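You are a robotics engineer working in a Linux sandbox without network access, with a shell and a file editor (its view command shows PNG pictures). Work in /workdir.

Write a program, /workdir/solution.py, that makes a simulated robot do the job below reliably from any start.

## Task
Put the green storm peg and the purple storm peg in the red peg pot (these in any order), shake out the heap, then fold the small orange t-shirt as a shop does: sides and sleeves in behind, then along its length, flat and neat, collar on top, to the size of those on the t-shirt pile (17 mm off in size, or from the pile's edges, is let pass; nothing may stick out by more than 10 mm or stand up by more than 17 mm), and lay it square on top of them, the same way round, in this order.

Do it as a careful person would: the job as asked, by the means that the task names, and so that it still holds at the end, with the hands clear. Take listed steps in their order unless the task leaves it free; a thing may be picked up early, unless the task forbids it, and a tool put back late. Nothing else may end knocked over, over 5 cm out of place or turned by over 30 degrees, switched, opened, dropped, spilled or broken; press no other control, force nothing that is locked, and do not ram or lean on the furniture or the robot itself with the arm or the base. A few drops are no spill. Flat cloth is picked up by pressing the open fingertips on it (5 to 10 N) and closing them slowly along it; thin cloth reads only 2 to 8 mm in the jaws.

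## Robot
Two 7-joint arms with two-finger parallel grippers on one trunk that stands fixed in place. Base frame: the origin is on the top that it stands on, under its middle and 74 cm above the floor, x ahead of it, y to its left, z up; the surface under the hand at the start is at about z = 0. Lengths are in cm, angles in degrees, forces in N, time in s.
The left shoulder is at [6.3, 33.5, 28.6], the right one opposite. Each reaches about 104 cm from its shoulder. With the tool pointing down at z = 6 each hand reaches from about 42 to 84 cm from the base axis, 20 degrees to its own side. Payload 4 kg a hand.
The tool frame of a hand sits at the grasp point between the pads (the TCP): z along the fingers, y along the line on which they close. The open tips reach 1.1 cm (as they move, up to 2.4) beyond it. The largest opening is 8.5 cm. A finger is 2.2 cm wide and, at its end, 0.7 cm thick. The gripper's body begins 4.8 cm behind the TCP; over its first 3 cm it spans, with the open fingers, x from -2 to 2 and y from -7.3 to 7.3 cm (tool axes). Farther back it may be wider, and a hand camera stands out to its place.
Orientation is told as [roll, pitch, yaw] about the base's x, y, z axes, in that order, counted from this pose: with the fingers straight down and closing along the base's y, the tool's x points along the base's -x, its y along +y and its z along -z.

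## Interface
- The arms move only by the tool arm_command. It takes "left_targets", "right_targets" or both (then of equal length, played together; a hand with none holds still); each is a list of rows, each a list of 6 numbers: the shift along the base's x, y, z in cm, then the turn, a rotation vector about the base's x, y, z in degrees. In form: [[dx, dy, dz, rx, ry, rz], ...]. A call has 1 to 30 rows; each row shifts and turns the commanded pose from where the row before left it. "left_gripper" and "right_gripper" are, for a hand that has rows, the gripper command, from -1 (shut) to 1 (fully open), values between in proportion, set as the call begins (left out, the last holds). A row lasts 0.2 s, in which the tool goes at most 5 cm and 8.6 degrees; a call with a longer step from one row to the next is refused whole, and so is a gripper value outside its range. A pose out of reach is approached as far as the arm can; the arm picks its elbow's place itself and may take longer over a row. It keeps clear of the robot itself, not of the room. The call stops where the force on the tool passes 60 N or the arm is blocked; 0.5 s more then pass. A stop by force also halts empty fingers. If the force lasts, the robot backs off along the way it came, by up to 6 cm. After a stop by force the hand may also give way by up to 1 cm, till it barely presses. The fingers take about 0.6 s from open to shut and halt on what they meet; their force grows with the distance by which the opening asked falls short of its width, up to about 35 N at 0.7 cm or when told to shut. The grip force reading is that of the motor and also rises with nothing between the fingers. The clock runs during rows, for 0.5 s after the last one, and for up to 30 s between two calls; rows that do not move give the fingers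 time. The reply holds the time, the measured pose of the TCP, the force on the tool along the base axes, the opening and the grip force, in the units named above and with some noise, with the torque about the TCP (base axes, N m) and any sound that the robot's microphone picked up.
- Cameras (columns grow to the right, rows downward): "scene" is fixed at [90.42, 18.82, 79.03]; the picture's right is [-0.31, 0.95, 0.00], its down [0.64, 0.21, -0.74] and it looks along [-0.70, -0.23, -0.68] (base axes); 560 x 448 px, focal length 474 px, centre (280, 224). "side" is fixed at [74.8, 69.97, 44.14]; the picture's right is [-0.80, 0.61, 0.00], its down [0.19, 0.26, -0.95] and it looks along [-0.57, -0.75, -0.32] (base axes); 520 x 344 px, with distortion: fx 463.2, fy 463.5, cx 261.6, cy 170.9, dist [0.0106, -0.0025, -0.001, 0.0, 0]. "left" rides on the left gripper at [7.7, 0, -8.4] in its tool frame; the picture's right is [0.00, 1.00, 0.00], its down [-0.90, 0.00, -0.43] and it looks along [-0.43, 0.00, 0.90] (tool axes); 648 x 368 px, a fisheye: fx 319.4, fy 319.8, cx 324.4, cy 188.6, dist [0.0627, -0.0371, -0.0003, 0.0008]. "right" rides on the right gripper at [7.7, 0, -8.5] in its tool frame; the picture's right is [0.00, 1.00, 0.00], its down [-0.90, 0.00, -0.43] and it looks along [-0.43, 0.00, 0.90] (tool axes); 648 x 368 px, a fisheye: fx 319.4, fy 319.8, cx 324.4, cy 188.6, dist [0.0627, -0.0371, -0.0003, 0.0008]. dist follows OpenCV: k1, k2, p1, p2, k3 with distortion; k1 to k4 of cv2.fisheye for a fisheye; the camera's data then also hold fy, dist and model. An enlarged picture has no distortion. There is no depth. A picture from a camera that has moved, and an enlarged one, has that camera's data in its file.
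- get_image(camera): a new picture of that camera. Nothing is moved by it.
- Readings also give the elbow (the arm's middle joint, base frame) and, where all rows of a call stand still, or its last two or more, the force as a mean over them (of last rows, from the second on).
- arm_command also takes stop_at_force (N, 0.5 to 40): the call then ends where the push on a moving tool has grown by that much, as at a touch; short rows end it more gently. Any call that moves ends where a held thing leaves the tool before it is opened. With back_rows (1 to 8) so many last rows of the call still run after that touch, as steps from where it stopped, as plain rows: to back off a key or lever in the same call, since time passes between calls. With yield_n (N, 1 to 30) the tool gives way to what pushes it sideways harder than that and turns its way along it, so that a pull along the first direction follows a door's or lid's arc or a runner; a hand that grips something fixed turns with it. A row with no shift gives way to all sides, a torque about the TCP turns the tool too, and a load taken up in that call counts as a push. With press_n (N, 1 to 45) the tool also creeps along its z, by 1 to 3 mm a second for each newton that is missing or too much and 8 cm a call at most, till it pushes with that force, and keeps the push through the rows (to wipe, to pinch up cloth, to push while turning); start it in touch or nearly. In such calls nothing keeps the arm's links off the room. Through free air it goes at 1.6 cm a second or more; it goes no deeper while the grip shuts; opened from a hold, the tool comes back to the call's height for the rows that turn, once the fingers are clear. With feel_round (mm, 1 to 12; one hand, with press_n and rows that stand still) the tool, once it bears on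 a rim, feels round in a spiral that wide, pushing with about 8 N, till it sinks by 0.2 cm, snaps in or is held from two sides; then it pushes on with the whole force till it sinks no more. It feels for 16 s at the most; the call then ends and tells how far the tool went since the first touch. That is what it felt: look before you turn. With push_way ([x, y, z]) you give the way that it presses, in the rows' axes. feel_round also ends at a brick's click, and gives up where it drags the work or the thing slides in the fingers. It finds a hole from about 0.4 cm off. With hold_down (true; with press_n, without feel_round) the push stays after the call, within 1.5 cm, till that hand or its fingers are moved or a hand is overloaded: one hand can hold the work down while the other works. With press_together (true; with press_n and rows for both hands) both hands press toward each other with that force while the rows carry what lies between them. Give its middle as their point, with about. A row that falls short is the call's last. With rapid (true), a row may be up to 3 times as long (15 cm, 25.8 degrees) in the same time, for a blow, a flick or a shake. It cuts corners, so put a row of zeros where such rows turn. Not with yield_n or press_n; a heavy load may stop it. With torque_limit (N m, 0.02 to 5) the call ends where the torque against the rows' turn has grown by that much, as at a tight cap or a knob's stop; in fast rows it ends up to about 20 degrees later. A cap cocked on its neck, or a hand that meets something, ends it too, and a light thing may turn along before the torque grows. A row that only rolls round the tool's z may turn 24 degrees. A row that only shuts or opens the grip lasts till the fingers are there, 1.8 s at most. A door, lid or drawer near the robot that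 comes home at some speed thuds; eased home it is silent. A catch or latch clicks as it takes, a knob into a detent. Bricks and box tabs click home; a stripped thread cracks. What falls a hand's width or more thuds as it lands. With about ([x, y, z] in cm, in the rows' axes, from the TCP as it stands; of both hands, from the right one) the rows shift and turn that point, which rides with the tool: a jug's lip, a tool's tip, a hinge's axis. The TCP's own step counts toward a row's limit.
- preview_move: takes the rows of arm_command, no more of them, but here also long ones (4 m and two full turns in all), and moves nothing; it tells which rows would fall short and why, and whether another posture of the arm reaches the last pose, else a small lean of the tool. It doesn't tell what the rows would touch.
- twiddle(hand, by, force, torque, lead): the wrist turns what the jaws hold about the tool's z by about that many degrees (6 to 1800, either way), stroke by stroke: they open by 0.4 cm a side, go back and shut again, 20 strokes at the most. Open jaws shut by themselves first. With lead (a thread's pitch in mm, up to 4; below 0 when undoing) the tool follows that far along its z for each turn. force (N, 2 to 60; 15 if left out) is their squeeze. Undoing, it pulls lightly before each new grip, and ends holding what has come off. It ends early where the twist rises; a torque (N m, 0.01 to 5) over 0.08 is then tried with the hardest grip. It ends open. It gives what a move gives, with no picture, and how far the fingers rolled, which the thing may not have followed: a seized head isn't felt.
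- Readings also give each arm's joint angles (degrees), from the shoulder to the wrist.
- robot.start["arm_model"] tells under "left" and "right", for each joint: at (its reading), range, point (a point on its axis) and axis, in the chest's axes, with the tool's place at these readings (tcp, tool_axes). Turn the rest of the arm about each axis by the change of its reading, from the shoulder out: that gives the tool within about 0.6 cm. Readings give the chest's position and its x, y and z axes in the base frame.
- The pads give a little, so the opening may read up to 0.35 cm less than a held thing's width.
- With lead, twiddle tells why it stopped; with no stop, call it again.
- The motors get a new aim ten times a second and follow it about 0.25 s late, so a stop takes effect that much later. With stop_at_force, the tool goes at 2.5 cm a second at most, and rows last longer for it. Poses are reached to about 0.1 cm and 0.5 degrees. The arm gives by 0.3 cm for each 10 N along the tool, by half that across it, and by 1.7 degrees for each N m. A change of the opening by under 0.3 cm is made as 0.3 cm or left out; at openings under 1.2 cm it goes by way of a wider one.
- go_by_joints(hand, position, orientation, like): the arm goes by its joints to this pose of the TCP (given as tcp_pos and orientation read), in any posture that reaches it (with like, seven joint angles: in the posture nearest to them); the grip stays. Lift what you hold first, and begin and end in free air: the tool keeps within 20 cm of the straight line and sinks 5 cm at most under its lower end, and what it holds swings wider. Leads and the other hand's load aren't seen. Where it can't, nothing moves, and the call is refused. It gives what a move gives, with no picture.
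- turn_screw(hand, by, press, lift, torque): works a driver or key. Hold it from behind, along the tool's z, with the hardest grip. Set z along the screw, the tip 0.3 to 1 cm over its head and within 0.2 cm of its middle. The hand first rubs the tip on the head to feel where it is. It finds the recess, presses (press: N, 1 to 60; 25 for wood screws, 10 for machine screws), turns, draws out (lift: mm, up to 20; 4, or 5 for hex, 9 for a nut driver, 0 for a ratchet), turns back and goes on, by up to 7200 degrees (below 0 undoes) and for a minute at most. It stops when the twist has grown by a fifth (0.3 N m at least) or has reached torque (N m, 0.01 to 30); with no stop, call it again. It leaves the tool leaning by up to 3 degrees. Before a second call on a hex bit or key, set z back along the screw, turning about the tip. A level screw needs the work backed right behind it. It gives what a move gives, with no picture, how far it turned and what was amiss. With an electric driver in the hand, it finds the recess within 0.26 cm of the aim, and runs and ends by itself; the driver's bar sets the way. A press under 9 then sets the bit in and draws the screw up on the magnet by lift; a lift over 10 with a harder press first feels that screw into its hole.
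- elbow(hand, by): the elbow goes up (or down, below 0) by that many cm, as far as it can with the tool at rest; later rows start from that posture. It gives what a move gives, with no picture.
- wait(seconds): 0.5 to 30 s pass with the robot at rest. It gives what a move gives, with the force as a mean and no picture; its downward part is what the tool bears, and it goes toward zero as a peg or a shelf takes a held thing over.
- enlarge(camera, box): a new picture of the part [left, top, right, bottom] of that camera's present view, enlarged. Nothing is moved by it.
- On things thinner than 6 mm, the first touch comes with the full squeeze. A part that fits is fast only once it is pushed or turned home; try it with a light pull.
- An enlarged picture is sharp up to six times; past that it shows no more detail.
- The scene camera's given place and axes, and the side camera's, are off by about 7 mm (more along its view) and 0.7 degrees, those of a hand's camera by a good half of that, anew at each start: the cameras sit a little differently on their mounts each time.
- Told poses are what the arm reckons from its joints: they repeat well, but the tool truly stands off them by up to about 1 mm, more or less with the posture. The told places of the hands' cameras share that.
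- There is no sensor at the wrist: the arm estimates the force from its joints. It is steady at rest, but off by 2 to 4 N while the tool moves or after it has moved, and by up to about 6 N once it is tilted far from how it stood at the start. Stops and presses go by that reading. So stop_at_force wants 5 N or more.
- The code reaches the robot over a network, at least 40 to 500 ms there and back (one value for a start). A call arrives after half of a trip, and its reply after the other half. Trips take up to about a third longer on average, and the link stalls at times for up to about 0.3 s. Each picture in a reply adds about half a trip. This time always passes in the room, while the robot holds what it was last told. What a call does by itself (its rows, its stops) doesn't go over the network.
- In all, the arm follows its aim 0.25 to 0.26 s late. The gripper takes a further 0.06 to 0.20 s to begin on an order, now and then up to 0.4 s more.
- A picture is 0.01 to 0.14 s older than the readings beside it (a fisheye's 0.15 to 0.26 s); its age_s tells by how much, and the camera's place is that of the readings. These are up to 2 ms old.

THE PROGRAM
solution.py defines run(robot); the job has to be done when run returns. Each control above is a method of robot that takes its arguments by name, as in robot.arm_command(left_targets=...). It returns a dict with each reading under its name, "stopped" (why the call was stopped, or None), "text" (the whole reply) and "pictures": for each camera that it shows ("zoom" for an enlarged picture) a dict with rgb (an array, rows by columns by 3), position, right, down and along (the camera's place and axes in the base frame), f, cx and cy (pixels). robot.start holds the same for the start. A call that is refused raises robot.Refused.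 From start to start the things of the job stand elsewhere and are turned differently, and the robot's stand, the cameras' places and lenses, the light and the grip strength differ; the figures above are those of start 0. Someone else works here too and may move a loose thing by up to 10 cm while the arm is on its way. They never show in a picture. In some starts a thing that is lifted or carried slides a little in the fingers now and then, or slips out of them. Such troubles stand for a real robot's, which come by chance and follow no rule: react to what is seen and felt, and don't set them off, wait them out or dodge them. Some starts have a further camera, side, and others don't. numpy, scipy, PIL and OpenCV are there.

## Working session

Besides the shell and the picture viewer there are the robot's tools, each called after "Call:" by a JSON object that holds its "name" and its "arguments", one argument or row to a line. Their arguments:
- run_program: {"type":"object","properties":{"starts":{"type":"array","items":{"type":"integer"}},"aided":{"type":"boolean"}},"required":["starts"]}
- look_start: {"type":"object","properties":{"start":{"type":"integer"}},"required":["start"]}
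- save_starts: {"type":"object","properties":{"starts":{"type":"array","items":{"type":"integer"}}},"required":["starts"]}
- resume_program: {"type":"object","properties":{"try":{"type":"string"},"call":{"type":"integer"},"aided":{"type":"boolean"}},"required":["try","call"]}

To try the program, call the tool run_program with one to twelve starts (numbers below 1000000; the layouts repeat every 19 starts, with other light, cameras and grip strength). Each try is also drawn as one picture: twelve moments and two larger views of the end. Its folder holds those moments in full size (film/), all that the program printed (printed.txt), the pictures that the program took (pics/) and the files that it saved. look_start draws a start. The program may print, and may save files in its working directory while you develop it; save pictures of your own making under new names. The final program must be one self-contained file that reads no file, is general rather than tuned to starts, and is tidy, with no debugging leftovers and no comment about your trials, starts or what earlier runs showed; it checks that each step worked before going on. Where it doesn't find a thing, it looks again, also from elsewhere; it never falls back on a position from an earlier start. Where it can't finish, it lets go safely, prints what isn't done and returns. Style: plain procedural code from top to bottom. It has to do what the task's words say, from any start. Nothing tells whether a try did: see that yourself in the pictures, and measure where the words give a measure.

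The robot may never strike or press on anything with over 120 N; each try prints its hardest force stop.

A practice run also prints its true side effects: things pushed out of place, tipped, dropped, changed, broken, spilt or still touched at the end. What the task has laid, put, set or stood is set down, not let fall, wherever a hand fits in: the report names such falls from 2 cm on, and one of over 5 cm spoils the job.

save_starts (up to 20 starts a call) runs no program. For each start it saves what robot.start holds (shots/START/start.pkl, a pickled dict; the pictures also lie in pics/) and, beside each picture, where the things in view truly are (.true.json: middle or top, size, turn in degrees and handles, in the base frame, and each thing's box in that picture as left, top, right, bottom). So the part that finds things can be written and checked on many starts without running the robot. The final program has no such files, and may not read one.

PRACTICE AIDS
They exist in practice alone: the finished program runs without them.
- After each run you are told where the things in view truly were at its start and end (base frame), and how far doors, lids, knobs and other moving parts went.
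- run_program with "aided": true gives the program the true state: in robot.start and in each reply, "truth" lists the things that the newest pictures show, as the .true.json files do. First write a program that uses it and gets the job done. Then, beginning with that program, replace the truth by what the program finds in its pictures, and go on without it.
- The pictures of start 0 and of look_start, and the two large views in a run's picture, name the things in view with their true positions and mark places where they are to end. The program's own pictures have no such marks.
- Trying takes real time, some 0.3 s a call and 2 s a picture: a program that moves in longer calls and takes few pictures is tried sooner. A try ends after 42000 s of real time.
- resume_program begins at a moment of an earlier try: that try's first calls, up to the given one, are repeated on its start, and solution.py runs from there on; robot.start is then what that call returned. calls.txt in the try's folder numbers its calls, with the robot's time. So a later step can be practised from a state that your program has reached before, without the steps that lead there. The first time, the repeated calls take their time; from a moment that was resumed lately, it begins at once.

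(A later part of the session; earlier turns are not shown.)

```bash
mkdir -p /workdir/dev && cd /workdir/dev && cat > base.py <<'EOF'
import numpy as np
import cv2
from scipy import ndimage, optimize
from scipy.spatial.transform import Rotation

HANDS = ("left", "right")
DOWN = np.diag([-1.0, 1.0, -1.0])
state = {}


def rot(axis, degrees):
    return Rotation.from_euler(axis, degrees, degrees=True).as_matrix()


def tool(yaw=0.0, pitch=0.0, roll=0.0):
    return Rotation.from_euler("xyz", [roll, pitch, yaw], degrees=True).as_matrix() @ DOWN


def note(reply):
    state.update({k: v for k, v in reply.items() if k != "pictures"})
    return reply


def pos(hand):
    return np.array(state[hand + "_tcp_pos"], float)


def axes(hand):
    r, p, y = state[hand + "_orientation"]
    return tool(y, p, r)


def rows_for(start, path):
    p, R = start
    rows = []
    for q, S in path:
        rows.append([float(v) for v in np.r_[q - p, Rotation.from_matrix(S @ R.T).as_rotvec(degrees=True)]])
        p, R = q, S
    return rows


def follow(robot, paths, grips=None, **options):
    rows = {h: rows_for((pos(h), axes(h)), path) for h, path in paths.items()}
    n = len(next(iter(rows.values())))
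    for i in range(0, n, 30):
        call = {h + "_targets": r[i:i + 30] for h, r in rows.items()}
        call.update({h + "_gripper": float(g) for h, g in (grips or {}).items()})
        reply = note(robot.arm_command(**call, **options))
        if reply["stopped"]:
            break
    return reply


def move(robot, goals, grips=None, step=4.5, **options):
    spans = {}
    for h, (p, R) in goals.items():
        R = axes(h) if R is None else R
        spans[h] = (np.asarray(p, float) - pos(h), Rotation.from_matrix(R @ axes(h).T).as_rotvec())
    n = max(int(np.ceil(max(np.linalg.norm(d) / step, np.degrees(np.linalg.norm(w)) / 8.3, 1))) for d, w in spans.values())
    paths = {h: [(pos(h) + d * k / n, Rotation.from_rotvec(w * k / n).as_matrix() @ axes(h)) for k in range(1, n + 1)]
             for h, (d, w) in spans.items()}
    return follow(robot, paths, grips, **options)


def grip(robot, grips, rows=3, **options):
    call = {h + "_targets": [[0.0] * 6] * rows for h in grips}
    call.update({h + "_gripper": float(g) for h, g in grips.items()})
    return note(robot.arm_command(**call, **options))


def project(cam, points):
    d = np.asarray(points, float) - cam["position"]
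    x, y, z = d @ cam["right"], d @ cam["down"], d @ cam["along"]
    if cam.get("model") == "fisheye":
        r = np.hypot(x, y) + 1e-9
        t = np.arctan2(r, z)
        k = cam["dist"]
        s = t * (1 + k[0] * t ** 2 + k[1] * t ** 4 + k[2] * t ** 6 + k[3] * t ** 8) / r
        s = np.where(t < 1.3, s, 1e3)
        x, y = x * s, y * s
    else:
        z = np.maximum(z, 1e-3)
        x, y = x / z, y / z
        if "dist" in cam:
            k1, k2, p1, p2, k3 = cam["dist"]
            r2 = np.minimum(x * x + y * y, 2.0)
            s = 1 + k1 * r2 + k2 * r2 ** 2 + k3 * r2 ** 3
            x, y = x * s + 2 * p1 * x * y + p2 * (r2 + 2 * x * x), y * s + p1 * (r2 + 2 * y * y) + 2 * p2 * x * y
    return np.stack([cam["cx"] + cam["f"] * x, cam["cy"] + cam.get("fy", cam["f"]) * y], -1)


def rays(cam, pixels):
    pixels = np.asarray(pixels, float)
    x, y = (pixels[..., 0] - cam["cx"]) / cam["f"], (pixels[..., 1] - cam["cy"]) / cam.get("fy", cam["f"])
    z = np.ones_like(x)
    if cam.get("model") == "fisheye":
        r = np.hypot(x, y) + 1e-9
        t, k = r.copy(), cam["dist"]
        for _ in range(8):
            t = r / (1 + k[0] * t ** 2 + k[1] * t ** 4 + k[2] * t ** 6 + k[3] * t ** 8)
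        x, y, z = x / r * np.sin(t), y / r * np.sin(t), np.cos(t)
    elif "dist" in cam:
        r2 = x * x + y * y
        s = 1 + cam["dist"][0] * r2 + cam["dist"][1] * r2 ** 2
        x, y = x / s, y / s
    d = x[..., None] * cam["right"] + y[..., None] * cam["down"] + z[..., None] * cam["along"]
    return d / np.linalg.norm(d, axis=-1, keepdims=True)


def on_level(cam, pixels, z):
    d = rays(cam, pixels)
    return cam["position"] + d * ((z - cam["position"][2]) / d[..., 2])[..., None]
EOF
cat > top0.py <<'EOF'
from base import *
import pickle
def top(cam,z=0,x0=-30,x1=80,y0=-70,y1=90,s=4):
    X,Y=np.meshgrid(np.arange(x0,x1,1/s),np.arange(y0,y1,1/s),indexing='ij')
    uv=project(cam,np.stack([X,Y,X*0+z],-1)).astype('f4')
    im=cv2.remap(cam['rgb'],uv[...,0],uv[...,1],cv2.INTER_LINEAR)
    for x in range(x0,x1,10):
        cv2.line(im,(0,(x-x0)*s),(8,(x-x0)*s),(255,0,0)); cv2.putText(im,str(x),(10,(x-x0)*s+4),0,.35,(255,0,0))
    for y in range(y0,y1,10):
        cv2.line(im,((y-y0)*s,0),((y-y0)*s,8),(255,0,0)); cv2.putText(im,str(y),((y-y0)*s-8,20),0,.35,(255,0,0))
    return im
if __name__=='__main__':
    ims=[]
    for i in (0,2,5,6,15,18):
        s=pickle.load(open(f'../shots/{i}/start.pkl','rb'))
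        ims.append(top(s['pictures']['scene']))
    cv2.imwrite('../v/a.png',np.vstack([np.hstack(ims[i:i+2]) for i in (0,2,4)])[:,:,::-1])
    for i in range(19):
        s=pickle.load(open(f'../shots/{i}/start.pkl','rb'))
        print(i,s['pictures']['side']['position'],s['left_joint angles'],s['right_joint angles'], s['pictures']['left']['f'],s['pictures']['right']['f'])
EOF
python3 top0.py
```

```text
0 [74.8  69.97 44.14] [30.5, 24.6, -8.2, 62.8, 3.4, 92.8, 142.3] [-37.7, 33.9, -81.8, 80.6, 33.7, 93.3, 139.8] 319.4 319.4
1 [41.91 75.74 49.25] [24.3, 10.2, -15.7, 87.3, 2.8, 83.0, 139.9] [-39.2, 32.8, -77.9, 86.4, 32.1, 86.5, 141.2] 319.4 319.4
2 [92.35 95.15 57.59] [0.3, 21.8, -39.2, 86.1, 13.9, 77.1, 139.3] [-40.0, 26.7, -87.8, 88.0, 26.6, 90.8, 132.9] 319.4 319.4
3 [28.4  86.64 42.04] [3.3, 19.5, -33.5, 84.2, 10.8, 79.6, 142.8] [-26.2, 29.9, -63.6, 80.9, 26.6, 85.3, 143.6] 319.4 319.4
4 [105.77 -40.93  37.08] [35.8, 28.1, -4.7, 57.0, 2.2, 94.9, 140.2] [22.1, 25.9, 55.7, 88.4, -21.8, 77.3, -144.1] 319.4 319.4
5 [ 23.99 -77.9   48.43] [-10.4, 19.4, -49.3, 83.4, 14.6, 83.9, 141.2] [-40.8, 32.0, -79.8, 84.4, 31.5, 89.4, 142.3] 319.4 319.4
6 [78.58 66.91 46.27] [24.4, 39.0, -18.1, 53.1, 11.3, 89.3, 141.2] [11.3, 24.3, 47.4, 87.2, -18.2, 76.5, -142.2] 319.4 319.4
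7 [71.89 69.9  42.08] [-3.0, 19.6, -38.3, 91.7, 12.5, 73.1, 142.7] [-40.0, 28.4, -75.9, 80.7, 27.5, 91.6, 146.8] 319.4 319.4
8 [133.51  34.09  54.49] [2.7, 24.2, -41.2, 81.5, 15.9, 80.0, 135.9] [-43.6, 16.0, -76.6, 87.9, 15.8, 88.1, 147.1] 319.4 319.4
9 [107.22  12.73  41.68] [5.9, 23.1, -33.8, 86.7, 13.1, 74.1, 138.8] [-44.5, 32.3, -83.0, 85.7, 31.9, 89.8, 142.8] 319.4 319.4
10 [109.79  28.88  41.46] [25.0, 26.5, -19.9, 61.3, 8.7, 93.7, 137.7] [7.5, 28.8, 46.9, 78.7, -20.8, 81.3, -141.1] 319.4 319.4
11 [ 36.63 -73.1   53.29] [15.5, 24.9, -25.2, 83.1, 10.7, 74.3, 138.4] [-42.4, 37.6, -84.7, 90.7, 37.6, 86.1, 136.2] 319.4 319.4
12 [33.64 81.5  39.86] [32.6, 24.8, -5.0, 62.2, 2.1, 93.0, 142.9] [37.4, 23.2, 67.0, 91.7, -21.7, 79.5, -148.1] 319.4 319.4
13 [80.06 60.9  49.76] [10.9, 23.5, -29.2, 84.5, 11.7, 74.9, 139.0] [-40.1, 34.3, -84.2, 81.3, 34.1, 94.0, 139.6] 319.4 319.4
14 [88.16 55.9  49.89] [32.7, 42.4, -7.6, 48.5, 5.1, 89.4, 141.5] [113.7, -38.4, 75.7, 97.7, 37.2, 92.6, 140.2] 319.4 319.4
15 [ 12.86 -79.8   32.7 ] [-17.8, 23.5, -61.2, 87.4, 20.6, 81.5, 135.5] [-10.8, 20.6, -46.8, 95.1, 15.7, 71.0, 140.8] 319.4 319.4
16 [ 78.7  106.13  44.56] [6.8, 21.1, -32.3, 81.6, 11.2, 80.5, 140.9] [-17.9, 15.2, -51.3, 84.0, 11.8, 86.3, 146.8] 319.4 319.4
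17 [ 40.72 114.79  60.87] [18.9, 9.8, -21.5, 87.5, 3.7, 83.3, 139.6] [-36.5, 34.4, -73.5, 91.9, 33.5, 79.2, 139.1] 319.4 319.4
18 [ 70.33 -69.1   52.82] [18.3, 22.3, -21.7, 70.3, 8.1, 88.8, 141.3] [119.8, -42.6, 77.6, 100.0, 41.4, 90.8, 134.3] 319.4 319.4
```

View /workdir/v/a.png

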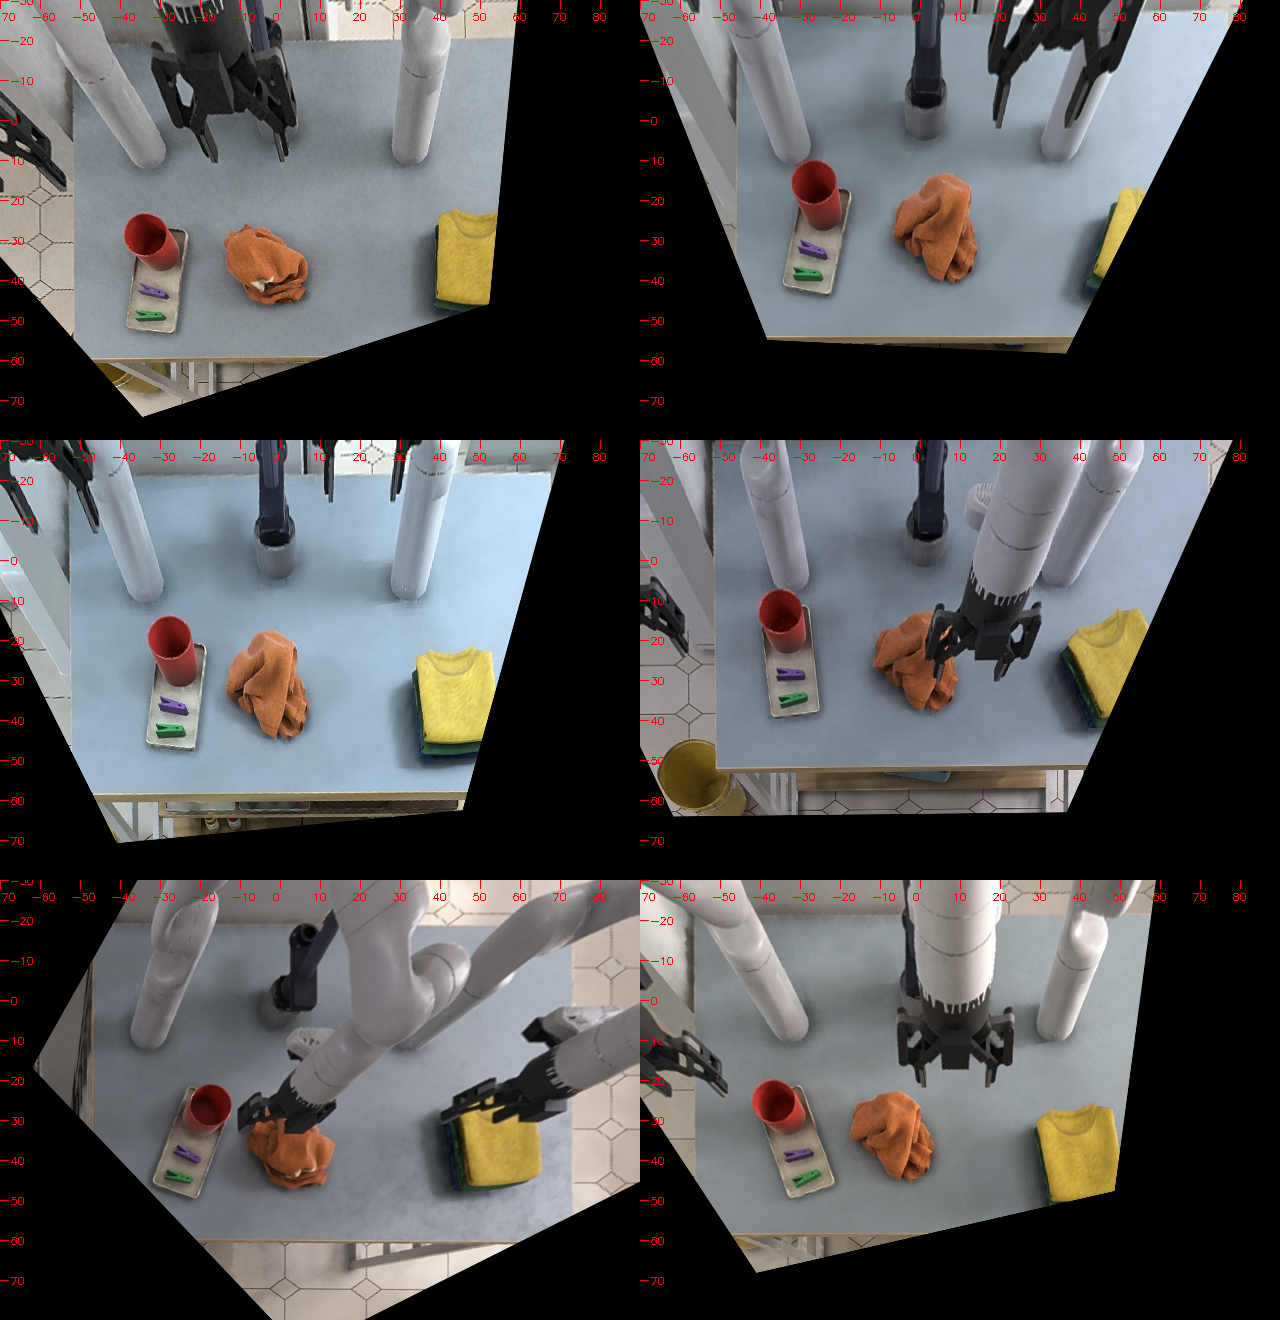

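```bash
cd /workdir/dev && cat > mk.sh <<'EOF'
#!/bin/bash
cd /workdir/dev; cat "$@" > ../solution.py; python3 -m py_compile ../solution.py; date
EOF
chmod +x mk.sh; cat > e1.py <<'EOF'

import time
def show(r, tag=""):
    print("==", tag, round(time.time() - T0, 1), "t", r["time_s"], r["stopped"], list(r["pictures"]))
    for h in HANDS:
        print("  ", h, r[h + "_tcp_pos"], r[h + "_orientation"], r[h + "_wrist_force"], r[h + "_grip_width"], r[h + "_joint angles"])
    for t in r.get("truth", []):
        if "orange" in t["name"]: print("  ", t)
T0 = time.time()
def run(robot):
    import os
    print(os.getcwd(), dir(robot))
    note(robot.start)
    show(robot.start)
    r = move(robot, {"left": ([32, 12, 45], tool(0, 25)), "right": ([32, -25, 45], tool(0, 25))}); show(r, "look")
    print(r["text"])
    r = robot.get_image(camera="left"); print(r.keys()); print(r["text"])
    r = robot.get_image(camera="right")
    r = robot.enlarge(camera="left", box=[200, 50, 450, 300]); print(r["text"], {k: (v.shape if k == "rgb" else v) for k, v in r["pictures"]["zoom"].items()})
    r = robot.preview_move(left_targets=[[0, 0, 40, 0, 0, 0]]); print(r)
    r = move(robot, {"left": ([37, 25, 40], tool(0)), "right": ([36.8, -3.6, 20], tool(0))}); show(r, "above")
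    r = move(robot, {"right": ([36.8, -3.6, 5.5], tool(0))}); show(r, "down")
    r = grip(robot, {"right": -1}, 5); show(r, "shut")
    r = move(robot, {"right": ([36.8, -3.6, 60], tool(0))}); show(r, "up")
    for c in ("scene", "side", "left", "right"): robot.get_image(camera=c)
    r = note(robot.wait(seconds=2)); show(r, "end")
EOF
./mk.sh base.py e1.py
```

```text
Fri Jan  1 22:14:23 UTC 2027
```

Call:
{"name": "run_program", "arguments": {
  "starts": [0],
  "aided": true
}}

```text
start 0: the program ran to its end; ended at 26 s after 14 calls; force stops 0; side effects: child tee is still touched; picture: runs/002_start0/film.png
truly, at the start (base frame, cm): green storm peg middle [48.3, -31.7, 1.2], turned -92.0 degrees; red peg pot middle [32.2, -29.5, 3.4], turned 172.0 degrees; purple storm peg middle [42.4, -30.9, 1.2], turned -106.0 degrees; small orange t-shirt middle [36.8, -3.6, 3.0], its own corners (two of the hem, then the upper outer ends) [[36.0, 3.5, 0.2], [36.6, -2.0, 0.1], [26.6, -7.2, 0.1], [44.3, 2.4, 0.1]], the middle of its top edge [34.1, -12.2, 0.4], 20% lying open; peg tray middle [38.9, -30.4, 0.6], turned 82.0 degrees
truly, at the end (base frame, cm): green storm peg middle [48.3, -31.7, 1.2], turned -92.0 degrees; red peg pot middle [32.2, -29.5, 3.4], turned 172.0 degrees; purple storm peg middle [42.4, -30.9, 1.2], turned -106.0 degrees; small orange t-shirt middle [36.3, -3.3, 44.5], its own corners (two of the hem, then the upper outer ends) [[33.0, 0.5, 39.1], [35.8, -2.9, 43.9], [27.8, -7.2, 40.5], [36.6, 2.0, 27.9]], the middle of its top edge [34.5, -6.6, 36.2], 13% lying open; folded yellow t-shirt middle [37.2, 46.9, 5.2], turned 85.0 degrees; folded green t-shirt middle [37.8, 46.8, 3.1], turned 86.0 degrees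; folded blue t-shirt middle [36.8, 48.0, 1.0], turned 84.0 degrees
rs': [[35.0, -13.1, 0.3], [45.6, -2.3, 0.9], [36.9, 7.2, 1.1], [25.4, -7.6, 0.8]], 'top_z': 9.8, 'own_corners': [[36.0, 3.5, 0.2], [36.6, -2.0, 0.1], [26.6, -7.2, 0.1], [44.3, 2.4, 0.1]], 'lies_open': 0.2, 'neck': [34.1, -12.2, 0.4]}
== down 19.1 t 10.1 None []
   left [36.86, 24.85, 39.88] [0.6, 0.4, -0.1] [0.1, -1.3, 0.0] 8.52 [-27.3, 3.0, -44.6, 87.5, 2.6, 90.9, 162.9]
   right [36.89, -3.56, 5.54] [0.2, -0.2, -0.1] [-0.5, 0.4, 1.2] 8.52 [17.1, 43.8, -40.0, 108.6, 41.0, 42.7, 99.1]
   {'name': 'small orange t-shirt', 'centre': [36.7, -3.6, 2.4], 'corners': [[35.5, -13.5, 0.2], [45.6, -2.3, 0.9], [37.0, 7.2, 1.2], [25.3, -7.5, 0.7]], 'top_z': 7.5, 'own_corners': [[36.0, 3.5, 0.2], [36.6, -2.1, 0.1], [26.5, -7.2, 0.1], [44.3, 2.4, 0.1]], 'lies_open': 0.2, 'neck': [33.8, -12.5, 0.4]}
== shut 96.9 t 14.0 None []
   left [36.86, 24.85, 39.87] [0.6, 0.4, -0.1] [0.0, -1.3, 0.0] 8.52 [-27.3, 3.1, -44.6, 87.5, 2.6, 90.9, 162.9]
   right [36.91, -3.58, 5.59] [0.3, -0.1, -0.2] [-2.0, 0.2, 1.3] 1.29 [16.9, 43.8, -40.1, 108.6, 40.9, 42.6, 99.2]
   {'name': 'small orange t-shirt', 'centre': [36.5, -3.5, 2.2], 'corners': [[31.3, -13.0, 0.2], [45.6, -3.4, 1.1], [41.4, 6.8, 0.4], [25.6, -4.4, 0.2]], 'top_z': 7.6, 'own_corners': [[36.1, 3.5, 0.2], [36.3, -2.6, 0.1], [26.5, -7.1, 0.1], [44.3, 2.4, 0.1]], 'lies_open': 0.19, 'neck': [33.2, -12.3, 0.5]}
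== up 244.2 t 20.1 None []
   left [36.86, 24.85, 39.88] [0.6, 0.4, -0.1] [0.1, -1.3, 0.0] 8.52 [-27.3, 3.1, -44.6, 87.5, 2.6, 90.9, 162.9]
   right [36.68, -3.77, 52.64] [1.4, -1.0, 0.2] [-1.0, 0.7, -0.4] 1.29 [50.5, 19.3, 14.5, 41.9, -5.9, 117.6, 140.5]
   {'name': 'small orange t-shirt', 'centre': [36.3, -3.3, 44.4], 'corners': [[29.3, -10.2, 45.1], [44.1, -5.0, 49.9], [43.6, 1.7, 31.3], [30.6, 1.4, 42.9]], 'top_z': 54.5, 'own_corners': [[33.0, 0.5, 39.1], [35.8, -2.9, 43.9], [27.8, -7.2, 40.5], [36.5, 2.0, 27.9]], 'lies_open': 0.13, 'neck': [34.5, -6.7, 36.2]}
== end 365.0 t 25.8 None []
   left [36.86, 24.85, 39.87] [0.6, 0.4, -0.1] [0.0, -1.2, 0.0] 8.52 [-27.3, 3.1, -44.6, 87.5, 2.6, 90.9, 162.9]
   right [36.68, -3.77, 52.64] [1.4, -1.0, 0.2] [-1.0, 0.9, -0.3] 1.29 [50.5, 19.3, 14.5, 41.9, -5.9, 117.6, 140.5]
   {'name': 'small orange t-shirt', 'centre': [36.3, -3.3, 44.5], 'corners': [[29.3, -10.2, 45.1], [44.1, -5.0, 49.9], [43.2, 2.1, 30.2], [30.6, 1.4, 42.9]], 'top_z': 54.6, 'own_corners': [[33.0, 0.5, 39.1], [35.8, -2.9, 43.9], [27.8, -7.2, 40.5], [36.6, 2.0, 27.9]], 'lies_open': 0.13, 'neck': [34.5, -6.6, 36.2]}
```

```bash
cd /workdir; ls -R runs/002_start0; cat runs/002_start0/calls.txt | cut -c1-300; head -c 7000 runs/002_start0/printed.txt
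```

```text
runs/002_start0:
calls.txt
film
film.png
pics
printed.txt
solution.py

runs/002_start0/film:
00_0s.png
01_5s.png
02_5s.png
03_10s.png
04_10s.png
05_20s.png
06_20s.png
07_21s.png
08_21s.png
09_26s.png
10_26s.png
11_26s.png

runs/002_start0/pics:
000_left.json
000_left.png
000_right.json
000_right.png
000_scene.json
000_scene.png
000_side.json
000_side.png
002_left.json
002_left.png
003_right.json
003_right.png
004_zoom.json
004_zoom.png
013_scene.json
013_scene.png
014_side.json
014_side.png
015_left.json
015_left.png
016_right.json
016_right.png
1 3.3 s arm_command
2 3.7 s get_image
3 4.4 s get_image
4 5.1 s enlarge
5 5.8 s preview_move
6 8.4 s arm_command
7 10.1 s arm_command
8 14.0 s arm_command
9 20.1 s arm_command
10 20.5 s get_image
11 21.2 s get_image
12 21.9 s get_image
13 22.6 s get_image
14 25.8 s wait
/workdir/runs/002_start0 ['Refused', '__class__', '__copy__', '__deepcopy__', '__delattr__', '__dict__', '__dir__', '__doc__', '__eq__', '__firstlineno__', '__format__', '__ge__', '__getattr__', '__getattribute__', '__getstate__', '__gt__', '__hash__', '__init__', '__init_subclass__', '__le__', '__lt__', '__module__', '__ne__', '__new__', '__reduce__', '__reduce_ex__', '__repr__', '__setattr__', '__sizeof__', '__static_attributes__', '__str__', '__subclasshook__', '__weakref__', '_answer', '_n', 'start']
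==  0.0 t 0.0 None ['scene', 'right', 'left', 'side']
   left [45.73, 4.89, 37.54] [0.0, 0.0, -0.1] [0.0, 0.0, 0.0] 8.52 [30.5, 24.6, -8.2, 62.8, 3.4, 92.8, 142.3]
   right [47.08, -27.23, 35.02] [0.0, -0.1, 0.0] [0.0, 0.0, 0.0] 8.52 [-37.7, 33.9, -81.8, 80.6, 33.7, 93.3, 139.8]
   {'name': 'small orange t-shirt', 'centre': [36.8, -3.6, 3.0], 'corners': [[35.0, -13.1, 0.3], [45.6, -2.3, 0.9], [36.9, 7.2, 1.1], [25.4, -7.6, 0.8]], 'top_z': 9.8, 'own_corners': [[36.0, 3.5, 0.2], [36.6, -2.0, 0.1], [26.6, -7.2, 0.1], [44.3, 2.4, 0.1]], 'lies_open': 0.2, 'neck': [34.1, -12.2, 0.4]}
== look 3.0 t 3.3 None []
   left [32.01, 12.1, 45.13] [-0.5, 24.5, 0.0] [1.0, -1.4, -2.4] 8.52 [0.0, 23.9, -48.7, 62.4, -0.9, 117.6, 130.9]
   right [33.44, -25.17, 44.1] [0.2, 22.5, 0.2] [0.5, 0.3, -1.3] 8.52 [-28.9, 21.1, -62.2, 71.2, 6.6, 117.5, 147.4]
   {'name': 'small orange t-shirt', 'centre': [36.8, -3.6, 3.0], 'corners': [[35.0, -13.1, 0.3], [45.6, -2.3, 0.9], [36.9, 7.2, 1.1], [25.4, -7.6, 0.8]], 'top_z': 9.8, 'own_corners': [[36.0, 3.5, 0.2], [36.6, -2.0, 0.1], [26.6, -7.2, 0.1], [44.3, 2.4, 0.1]], 'lies_open': 0.2, 'neck': [34.1, -12.2, 0.4]}
time_s: 3.3
left_tcp_pos: [32.01, 12.1, 45.13]
left_orientation: [-0.5, 24.5, 0.0]
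left_wrist_force: [1.0, -1.4, -2.4]
left_wrist_torque: [0.08, 0.34, -0.31]
left_grip_width: 8.52
left_grasp_force: 0.0
left_joint angles: [0.0, 23.9, -48.7, 62.4, -0.9, 117.6, 130.9]
left_elbow: [22.6, 33.73, 67.2]
right_tcp_pos: [33.44, -25.17, 44.1]
right_orientation: [0.2, 22.5, 0.2]
right_wrist_force: [0.5, 0.3, -1.3]
right_wrist_torque: [0.12, 0.18, -0.02]
right_grip_width: 8.52
right_grasp_force: 0.0
right_joint angles: [-28.9, 21.1, -62.2, 71.2, 6.6, 117.5, 147.4]
right_elbow: [18.39, -40.81, 68.02]
right hand out of reach, approached as far as the arm can: row 5 (row 5: joint 6 at its end (1 is at the shoulder); short by 1.8 cm and 3.0 degrees)
left joints allow a turn about the tool's z of: [0.0, 0.0]
right joints allow a turn about the tool's z of: [340.0, -30.0]
chest position: [0.0, -0.0, 28.57]
chest axes: [[1.0, 0.0, 0.0], [0.0, 1.0, 0.0], [0.0, 0.0, 1.0]]
dict_keys(['stopped', 'text', 'taken', 'truth', 'pictures'])
taken
2.34 times; it has an f, cx and cy of its own {'position': array([28.46, 12.18, 55.84]), 'right': array([-0.0021,  1.    , -0.0091]), 'down': array([0.9999, 0.0022, 0.0151]), 'along': array([ 0.0151, -0.0091, -0.9998]), 'f': 746.9, 'cx': 322.2, 'cy': 362.0, 'age_s': 0.189, 'rgb': (648, 648, 3)}
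{'stopped': None, 'text': 'left hand would fall short: row 1 (row 1: joint 6 at its end (1 is at the shoulder); short by 39.9 cm and 1.0 degrees; no clear posture reaches the last pose from here)', 'left hand would fall short': 'row 1 (row 1: joint 6 at its end (1 is at the shoulder); short by 39.9 cm and 1.0 degrees; no clear posture reaches the last pose from here)', 'truth': [{'name': 'green storm peg', 'centre': [48.3, -31.7, 1.2], 'size': [7.0, 2.1, 1.6], 'yaw': -92.0, 'tilt': 0, 'foot_top_z': [0.4, 2.0]}, {'name': 'red peg pot', 'centre': [32.2, -29.5, 3.4], 'size': [10.2, 10.2, 6.0], 'yaw': 172.0, 'tilt': 0, 'foot_top_z': [0.4, 6.4]}, {'name': 'purple storm peg', 'centre': [42.4, -30.9, 1.2], 'size': [7.0, 2.1, 1.6], 'yaw': -106.0, 'tilt': 0, 'foot_top_z': [0.4, 2.0]}, {'name': 'small orange t-shirt', 'centre': [36.8, -3.6, 3.0], 'corners': [[35.0, -13.1, 0.3], [45.6, -2.3, 0.9], [36.9, 7.2, 1.1], [25.4, -7.6, 0.8]], 'top_z': 9.8, 'own_corners': [[36.0, 3.5, 0.2], [36.6, -2.0, 0.1], [26.6, -7.2, 0.1], [44.3, 2.4, 0.1]], 'lies_open': 0.2, 'neck': [34.1, -12.2, 0.4]}, {'name': 'peg tray', 'centre': [38.9, -30.4, 0.6], 'size': [12.0, 26.0, 1.1], 'yaw': 82.0, 'tilt': 0, 'foot_top_z': [0.0, 1.1]}], 'pictures': {}}
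== above 10.6 t 8.4 None []
   left [36.85, 24.91, 39.86] [0.5, 0.4, -0.1] [-0.4, -1.7, 0.2] 8.52 [-27.5, 3.0, -44.5, 87.5, 2.5, 90.9, 163.1]
   right [36.77, -3.65, 19.95] [-0.5, 0.1, -0.1] [-1.2, 0.1, 0.4] 8.52 [9.9, 31.7, -51.3, 98.1, 27.4, 64.1, 110.3]
   {'name': 'small orange t-shirt', 'centre': [36.8, -3.6, 3.0], 'corners': [[35.0, -13.1, 0.3], [45.6, -2.3, 0.9], [36.9, 7.2, 1.1], [25.4, -7.6, 0.8]], 'top_z': 9.8, 'own_corners': [[36.0, 3.5, 0.2], [36.6, -2.0, 0.1], [26.6, -7.2, 0.1], [44.3, 2.4, 0.1]], 'lies_open': 0.2, 'neck': [34.1, -12.2, 0.4]}
== down 19.1 t 10.1 None []
   left [36.86, 24.85, 39.88] [0.6, 0.4, -0.1] [0.1, -1.3, 0.0] 8.52 [-27.3, 3.0, -44.6, 87.5, 2.6, 90.9, 162.9]
   right [36.89, -3.56, 5.54] [0.2, -0.2, -0.1] [-0.5, 0.4, 1.2] 8.52 [17.1, 43.8, -40.0, 108.6, 41.0, 42.7, 99.1]
   {'name': 'small orange t-shirt', 'centre': [36.7, -3.6, 2.4], 'corners': [[35.5, -13.5, 0.2], [45.6, -2.3, 0.9], [37.0, 7.2, 1.2], [25.3, -7.5, 0.7]], 'top_z': 7.5, 'own_corners': [[36.0, 3.5, 0.2], [36.6, -2.1, 0.1], [26.5, -7.2, 0.1], [44.3, 2.4, 0.1]], 'lies_open': 0.2, 'neck': [33.8, -12.5, 0.4]}
== shut 96.9 t 14.0 None []
   left [36.86, 24.85, 39.87] [0.6, 0.4, -0.1] [0.0, -1.3, 0.0] 8.52 [-27.3, 3.1, -44.6, 87.5, 2.6, 90.9, 162.9]
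   right [36.91, -3.58, 5.59] [0.3, -0.1, -0.2] [-2.0, 0.2, 1.3] 1.29 [16.9, 43.8, -40.1, 108.6, 40.9, 42.6, 99.2]
   {'name': 'small orange t-shirt', 'centre': [36.5, -3.5, 2.2], 'corners': [[31.3, -13.0, 0.2], [45.6, -3.4, 1.1], [41.4, 6.8, 0.4], [25.6, -4.4, 0.2]], 'top_z': 7.6, 'own_corners': [[36.1, 3.5, 0.2], [36.3, -2.6, 0.1], [26.5, -7.1, 0.1], [44.3, 2.4, 0.1]], 'lies_open': 0.19, 'neck': [33.2, -12.3, 0.5]}
== up 244.2 t 20.1 None []
   left [36.86, 24.85, 39.88] [0.6, 0.4, -0.1] [0.1, -1.3, 0.0] 8.52 [-27.3, 3.1, -44.6, 87.5, 2.6, 90.9, 162.9]
   right [36.68, -3.77, 52.64] [1.4, -1.0, 0.2] [-1.0, 0.7, -0.4] 1.29 [50.5, 19.3, 14.5, 41.9, -5.9, 117.6, 140.5]
   {'name': 'small orange t-shirt', 'centre': [36.3, -3.3, 44.4], 'corners': [[29.3, -10.2, 45.1], [44.1, -5.0, 49.9], [43.6, 1.7, 31.3], [30.6, 1.4, 42.9]], 'top_z': 54.5, 'own_corners': [[33.0, 0.5, 39.1], [35.8, -2.9, 43.9], [27.8, -7.2, 40.5], [36.5, 2.0, 27.9]], 'lies_open': 0.13, 'neck': [34.5, -6.7, 36.2]}
== end 365.0 t 25.8 None []
   left [36.86, 24.85, 39.87] [0.6, 0.4, -0.1] [0.0, -1.2, 0.0] 8.52 [-27.3, 3.1, -44.6, 87.5, 2.6, 90.9, 162.9]
   right [36.68, -3.77, 52.64] [1.4, -1.0, 0.2] [-1.0, 0.9, -0.3] 1.29 [50.5, 19.3, 14.5, 41.9, -5.9, 117.6, 140.5]
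   {'name': 'small orange t-shirt', 'centre': [36.3, -3.3, 44.5], 'corners': [[29.3, -10.2, 45.1], [44.1, -5.0, 49.9], [43.2, 2.1, 30.2], [30.6, 1.4, 42.9]], 'top_z': 54.6, 'own_corners': [[33.0, 0.5, 39.1], [35.8, -2.9, 43.9], [27.8, -7.2, 40.5], [36.6, 2.0, 27.9]
```

View /workdir/runs/002_start0/film.png

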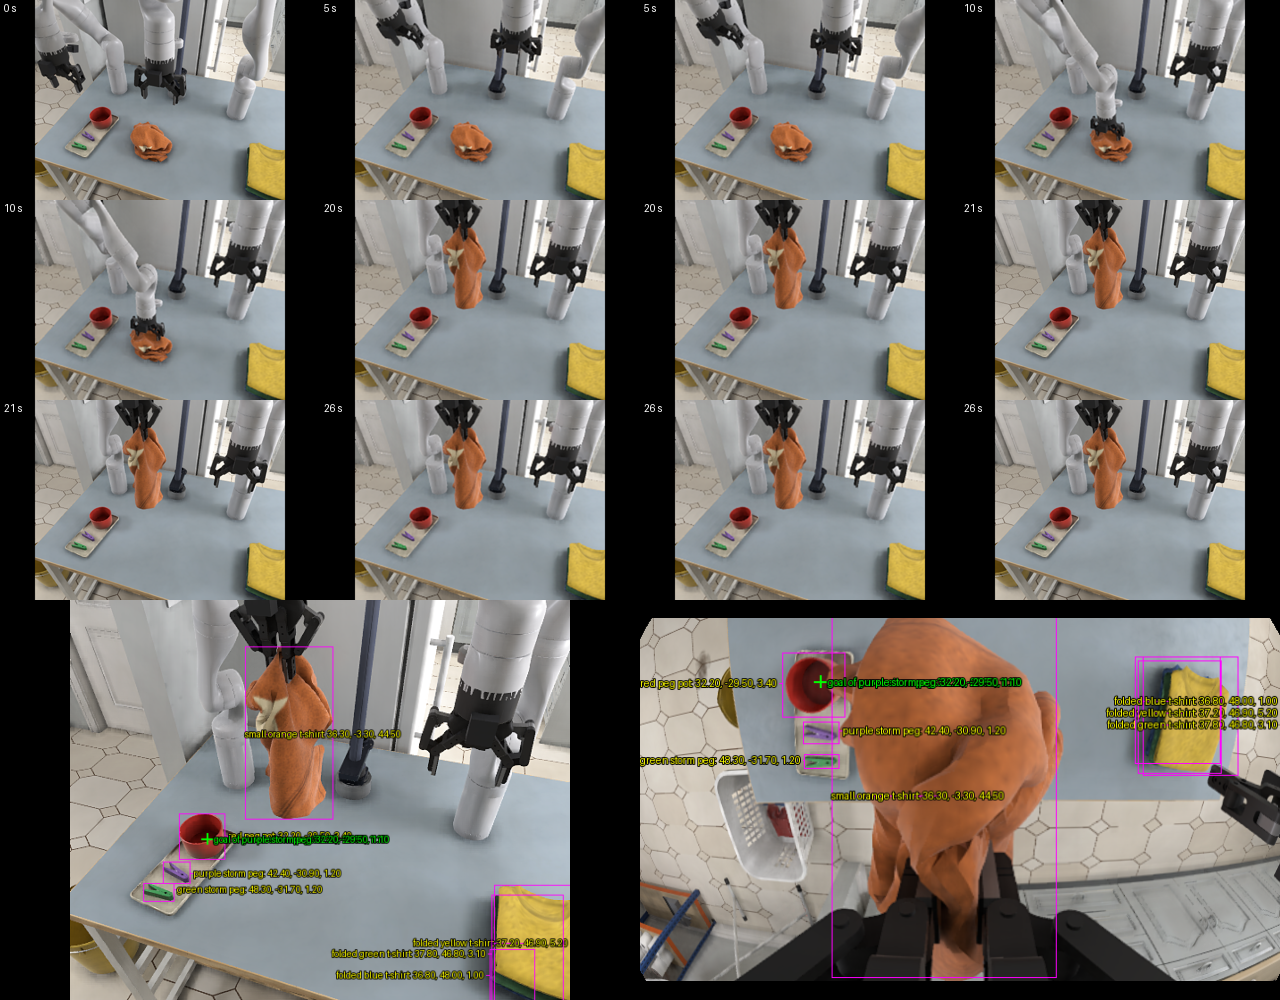

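```bash
cd /workdir; cat > dev/mont.py <<'EOF'
import sys, cv2, numpy as np, os
def mont(files, out, cols=3, scale=1.0, labels=None):
    ims=[]
    for i,f in enumerate(files):
        im=cv2.imread(f) if isinstance(f,str) else f.copy()
        if scale!=1: im=cv2.resize(im,None,fx=scale,fy=scale,interpolation=cv2.INTER_AREA if scale<1 else cv2.INTER_CUBIC)
        t=labels[i] if labels else (os.path.basename(f)[:-4] if isinstance(f,str) else '')
        cv2.putText(im,t,(4,14),0,.45,(0,0,0),3); cv2.putText(im,t,(4,14),0,.45,(255,255,255),1)
        ims.append(im)
    rows=[]
    for i in range(0,len(ims),cols):
        r=ims[i:i+cols]; h=max(a.shape[0] for a in r)
        rows.append(np.hstack([np.pad(a,((0,h-a.shape[0]),(0,2),(0,0))) for a in r]))
    w=max(r.shape[1] for r in rows)
    cv2.imwrite(out,np.vstack([np.pad(r,((0,2),(0,w-r.shape[1]),(0,0))) for r in rows]))
if __name__=='__main__':
    mont(sys.argv[3:],'/workdir/v/a.png',int(sys.argv[1]),float(sys.argv[2]))
EOF
cd runs/002_start0/pics; python3 /workdir/dev/mont.py 2 1 002_left.png 003_right.png 004_zoom.png 014_side.png
```

```text
(no output)
```

View /workdir/v/a.png

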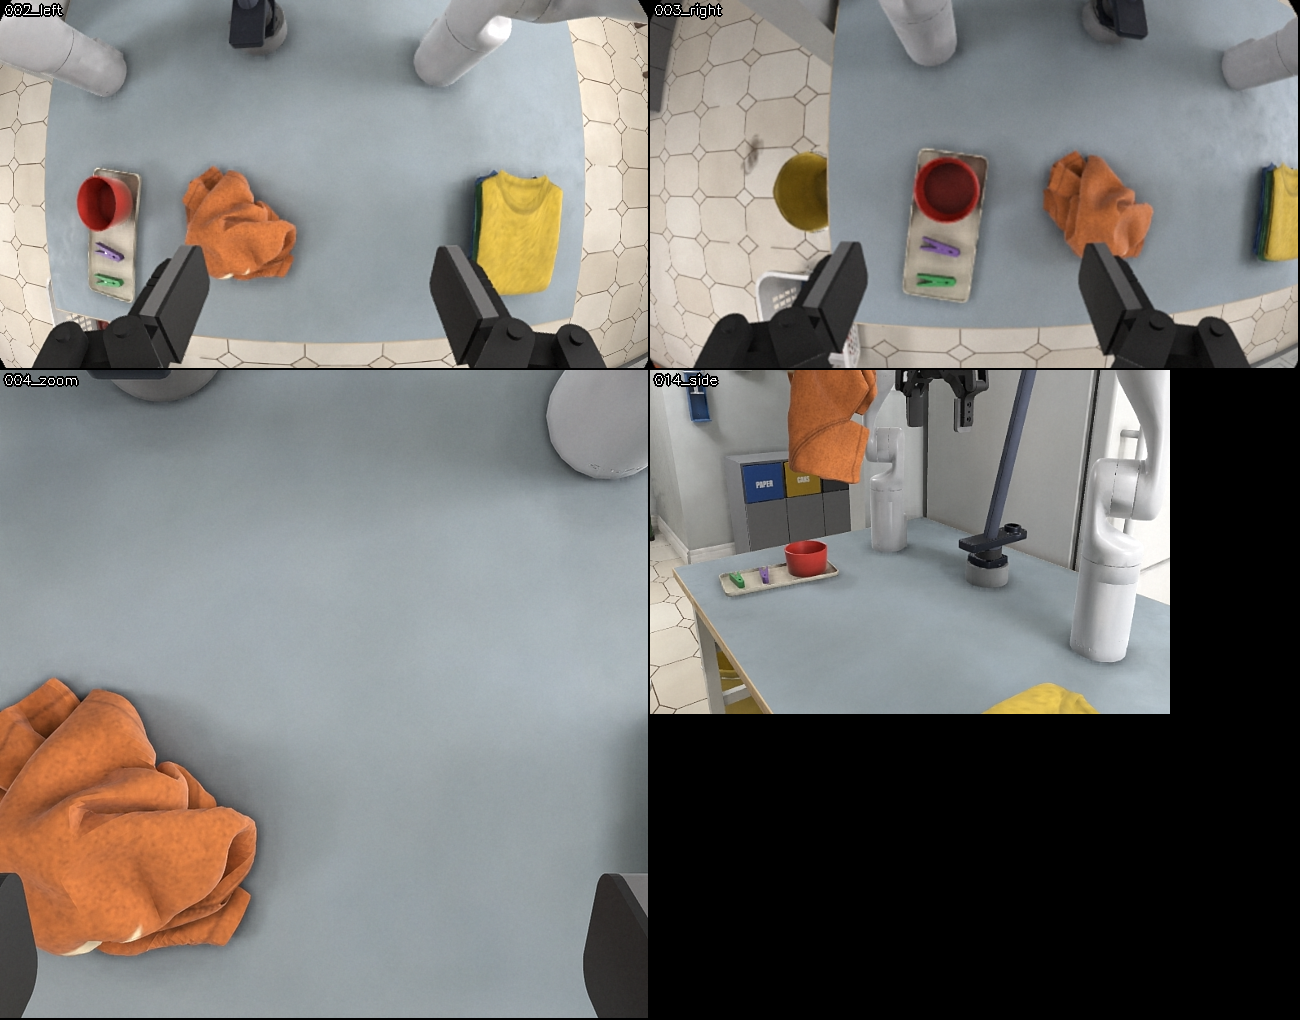

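```bash
cd /workdir/dev && cat > kin.py <<'EOF'
from base import *
import pickle
S0=pickle.load(open('/workdir/shots/0/start.pkl','rb'))
M=S0['arm_model']
def fk(h,q,full=False):
    m=M[h]; R=np.eye(3); t=np.array([0,0,28.57]); P=[];A=[]
    for a,p,d in zip(m['axis'],m['point'],np.radians(np.asarray(q)-m['at'])):
        a=np.array(a);p=np.array(p)
        P.append(R@p+t);A.append(R@a)
        r=Rotation.from_rotvec(a*d).as_matrix()
        t=t+R@(p-r@p);R=R@r
    out=R@m['tcp']+t, R@np.array(m['tool_axes']).T
    return (*out,np.array(P),np.array(A)) if full else out
def ik(h,p,R,q,iters=60):
    q=np.array(q,float); lo,hi=np.array(M[h]['range']).T
    for _ in range(iters):
        pp,RR,P,A=fk(h,q,True)
        e=np.r_[p-pp,30*Rotation.from_matrix(R@RR.T).as_rotvec()]
        if np.linalg.norm(e)<.02: break
        J=np.vstack([np.cross(A,pp-P).T,30*A.T])
        free=np.ones(7,bool)
        for _ in range(3):
            Jf=J*free
            dq=np.degrees(Jf.T@np.linalg.solve(Jf@Jf.T+2*np.eye(6),e))
            bad=((q<=lo+1e-6)&(dq<0))|((q>=hi-1e-6)&(dq>0))
            if not bad.any(): break
            free&=~bad
        q=np.clip(q+dq*min(1,15/np.abs(dq).max()),lo,hi)
    return q,np.linalg.norm(e)
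if __name__=='__main__':
    np.set_printoptions(precision=1,suppress=True,linewidth=200)
    print(fk('right',[50.5, 19.3, 14.5, 41.9, -5.9, 117.6, 140.5]))
    q0={'left':[0,20,0,90,0,70,90],'right':[0,20,0,90,0,70,90]}
    for h in HANDS:
        print(h,fk(h,q0[h]))
    # max height by tilt
    for h,s in (('right',-1),):
        for name,R in (('down',tool()),('roll30',tool(roll=30)),('roll60',tool(roll=60)),('roll90',tool(roll=90)),('pitch-30',tool(pitch=-30)),('pitch-60',tool(pitch=-60)),('pitch-90',tool(pitch=-90))):
            for z in (20,35,50,60,70,80):
                q=np.array(M[h]['at']); p0,R0=fk(h,q)
                w=Rotation.from_matrix(R@R0.T).as_rotvec()
                for k in np.linspace(0,1,15):
                    q,e=ik(h,p0+(np.array([36,0,z])-p0)*k,Rotation.from_rotvec(w*k).as_matrix()@R0,q)
                print(name,z,q,round(e,1))
EOF
python3 kin.py
```

```text
(array([36.7, -3.8, 52.6]), array([[-1., -0.,  0.],
       [-0.,  1.,  0.],
       [-0.,  0., -1.]]))
left (array([49.9, 32.9, 26.4]), array([[ 0., -1.,  0.],
       [-1., -0.,  0.],
       [-0., -0., -1.]]))
right (array([ 49.9, -32.9,  26.4]), array([[ 0.,  1., -0.],
       [ 1., -0., -0.],
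       [-0.,  0., -1.]]))
down 20 [  9.1  40.5 -65.2  94.4  38.6  70.7  97.4] 0.0
down 35 [  9.   33.  -70.7  74.8  31.   92.6 105.2] 0.0
down 50 [ 31.   26.3 -39.3  40.8  18.3 117.  121.4] 0.0
down 60 [ 50.8  17.9   7.4  36.3  -3.5 117.  134.2] 6.0
down 70 [ 50.3  14.4   6.6  30.6  -3.4 117.  133.7] 12.5
down 80 [ 49.8  12.4   6.3  23.5  -3.8 117.  133.4] 19.1
roll30 20 [-19.5  39.4 -75.6 115.9  32.7  32.5 111. ] 0.0
roll30 35 [-29.1  31.  -91.2  98.2  17.2  56.6 118.8] 0.0
roll30 50 [-25.   25.  -92.1  71.4  11.1  81.7 119.9] 0.0
roll30 60 [ -6.6  24.6 -84.   44.5  15.1 102.1 116.9] 0.0
roll30 70 [ 16.7  21.8 -50.5  17.3   3.2 117.  121.1] 3.2
roll30 80 [ 18.1  20.3 -55.7   9.2   7.6 117.  118.6] 9.7
roll60 20 [-35.3  60.8 -76.8 130.5  33.    2.8 132.2] 0.0
roll60 35 [ -45.2   50.3 -100.2  118.9   14.    24.5  132.3] 0.0
roll60 50 [ -50.8   39.9 -111.9   98.6    1.9   46.   131. ] 0.0
roll60 60 [ -49.6   33.1 -112.9   80.4   -2.6   60.9  128.4] 0.0
roll60 70 [ -38.7   26.9 -105.7   56.2   -3.8   77.7  123.6] 0.0
roll60 80 [ 11.5  25.5 -81.9   2.   15.2 110.2 116.5] 0.1
roll90 20 [-44.3 104.2 -78.6 130.8  39.5   2.4 158.5] 0.0
roll90 35 [-43.   83.3 -96.6 131.7  19.5   1.  151.1] 0.0
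roll90 50 [ -46.5   66.3 -113.4  120.5    1.6   11.2  145.7] 0.0
roll90 60 [ -49.5   56.  -119.9  107.8   -7.1   21.4  142.6] 0.0
roll90 70 [ -51.2   46.  -122.3   91.8  -12.9   33.4  138.6] 0.0
roll90 80 [ -49.    36.5 -119.9   71.4  -15.8   47.   132.6] 0.0
pitch-30 20 [ 25.9  29.2 -55.8 113.8  64.6  61.9  63.6] 0.0
pitch-30 35 [ 14.3  18.9 -68.5  96.2  48.8  76.9  87.1] 0.0
pitch-30 50 [ 17.5  17.4 -71.3  69.4  47.2  99.2 102.7] 0.0
pitch-30 60 [ 36.7  20.4 -60.7  41.8  55.8 117.  115.5] 0.0
pitch-30 70 [ 84.1  20.   53.5  20.6   1.3 117.  145.1] 3.7
pitch-30 80 [ 83.4  18.2  55.   12.7   1.3 117.  147.9] 10.2
pitch-60 20 [ 51.4  41.  -46.7 126.3  89.4  88.6  22.9] 0.0
pitch-60 35 [ -48.7  -21.6 -114.5  115.1   54.2   46.2   72.6] 0.0
pitch-60 50 [ -55.6   -5.4 -131.8   95.3   57.2   73.2   89.3] 0.0
pitch-60 60 [ -54.6   -5.5 -129.3   77.    53.4   82.4  105.5] 0.0
pitch-60 70 [ -55.7  -14.2 -112.5   52.    36.7   87.5  129. ] 0.0
pitch-60 80 [ 84.   26.  -29.1   2.   99.  113.4 149.3] 0.9
pitch-90 20 [ -46.   -85.9 -110.8  125.7   59.1   20.6   20.6] 0.0
pitch-90 35 [ -65.1  -36.2 -142.6  127.1   88.2   68.    21.9] 0.0
pitch-90 50 [ -70.6  -13.1 -153.9  116.6   89.4   81.6   51.4] 0.0
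pitch-90 60 [ -71.7   -5.4 -157.2  104.3   89.5   85.1   70.7] 0.0
pitch-90 70 [ -70.6   -2.8 -156.7   88.4   89.    86.1   89. ] 0.0
pitch-90 80 [ -67.7   -5.2 -151.3   67.6   85.7   84.8  107.9] 0.0
```

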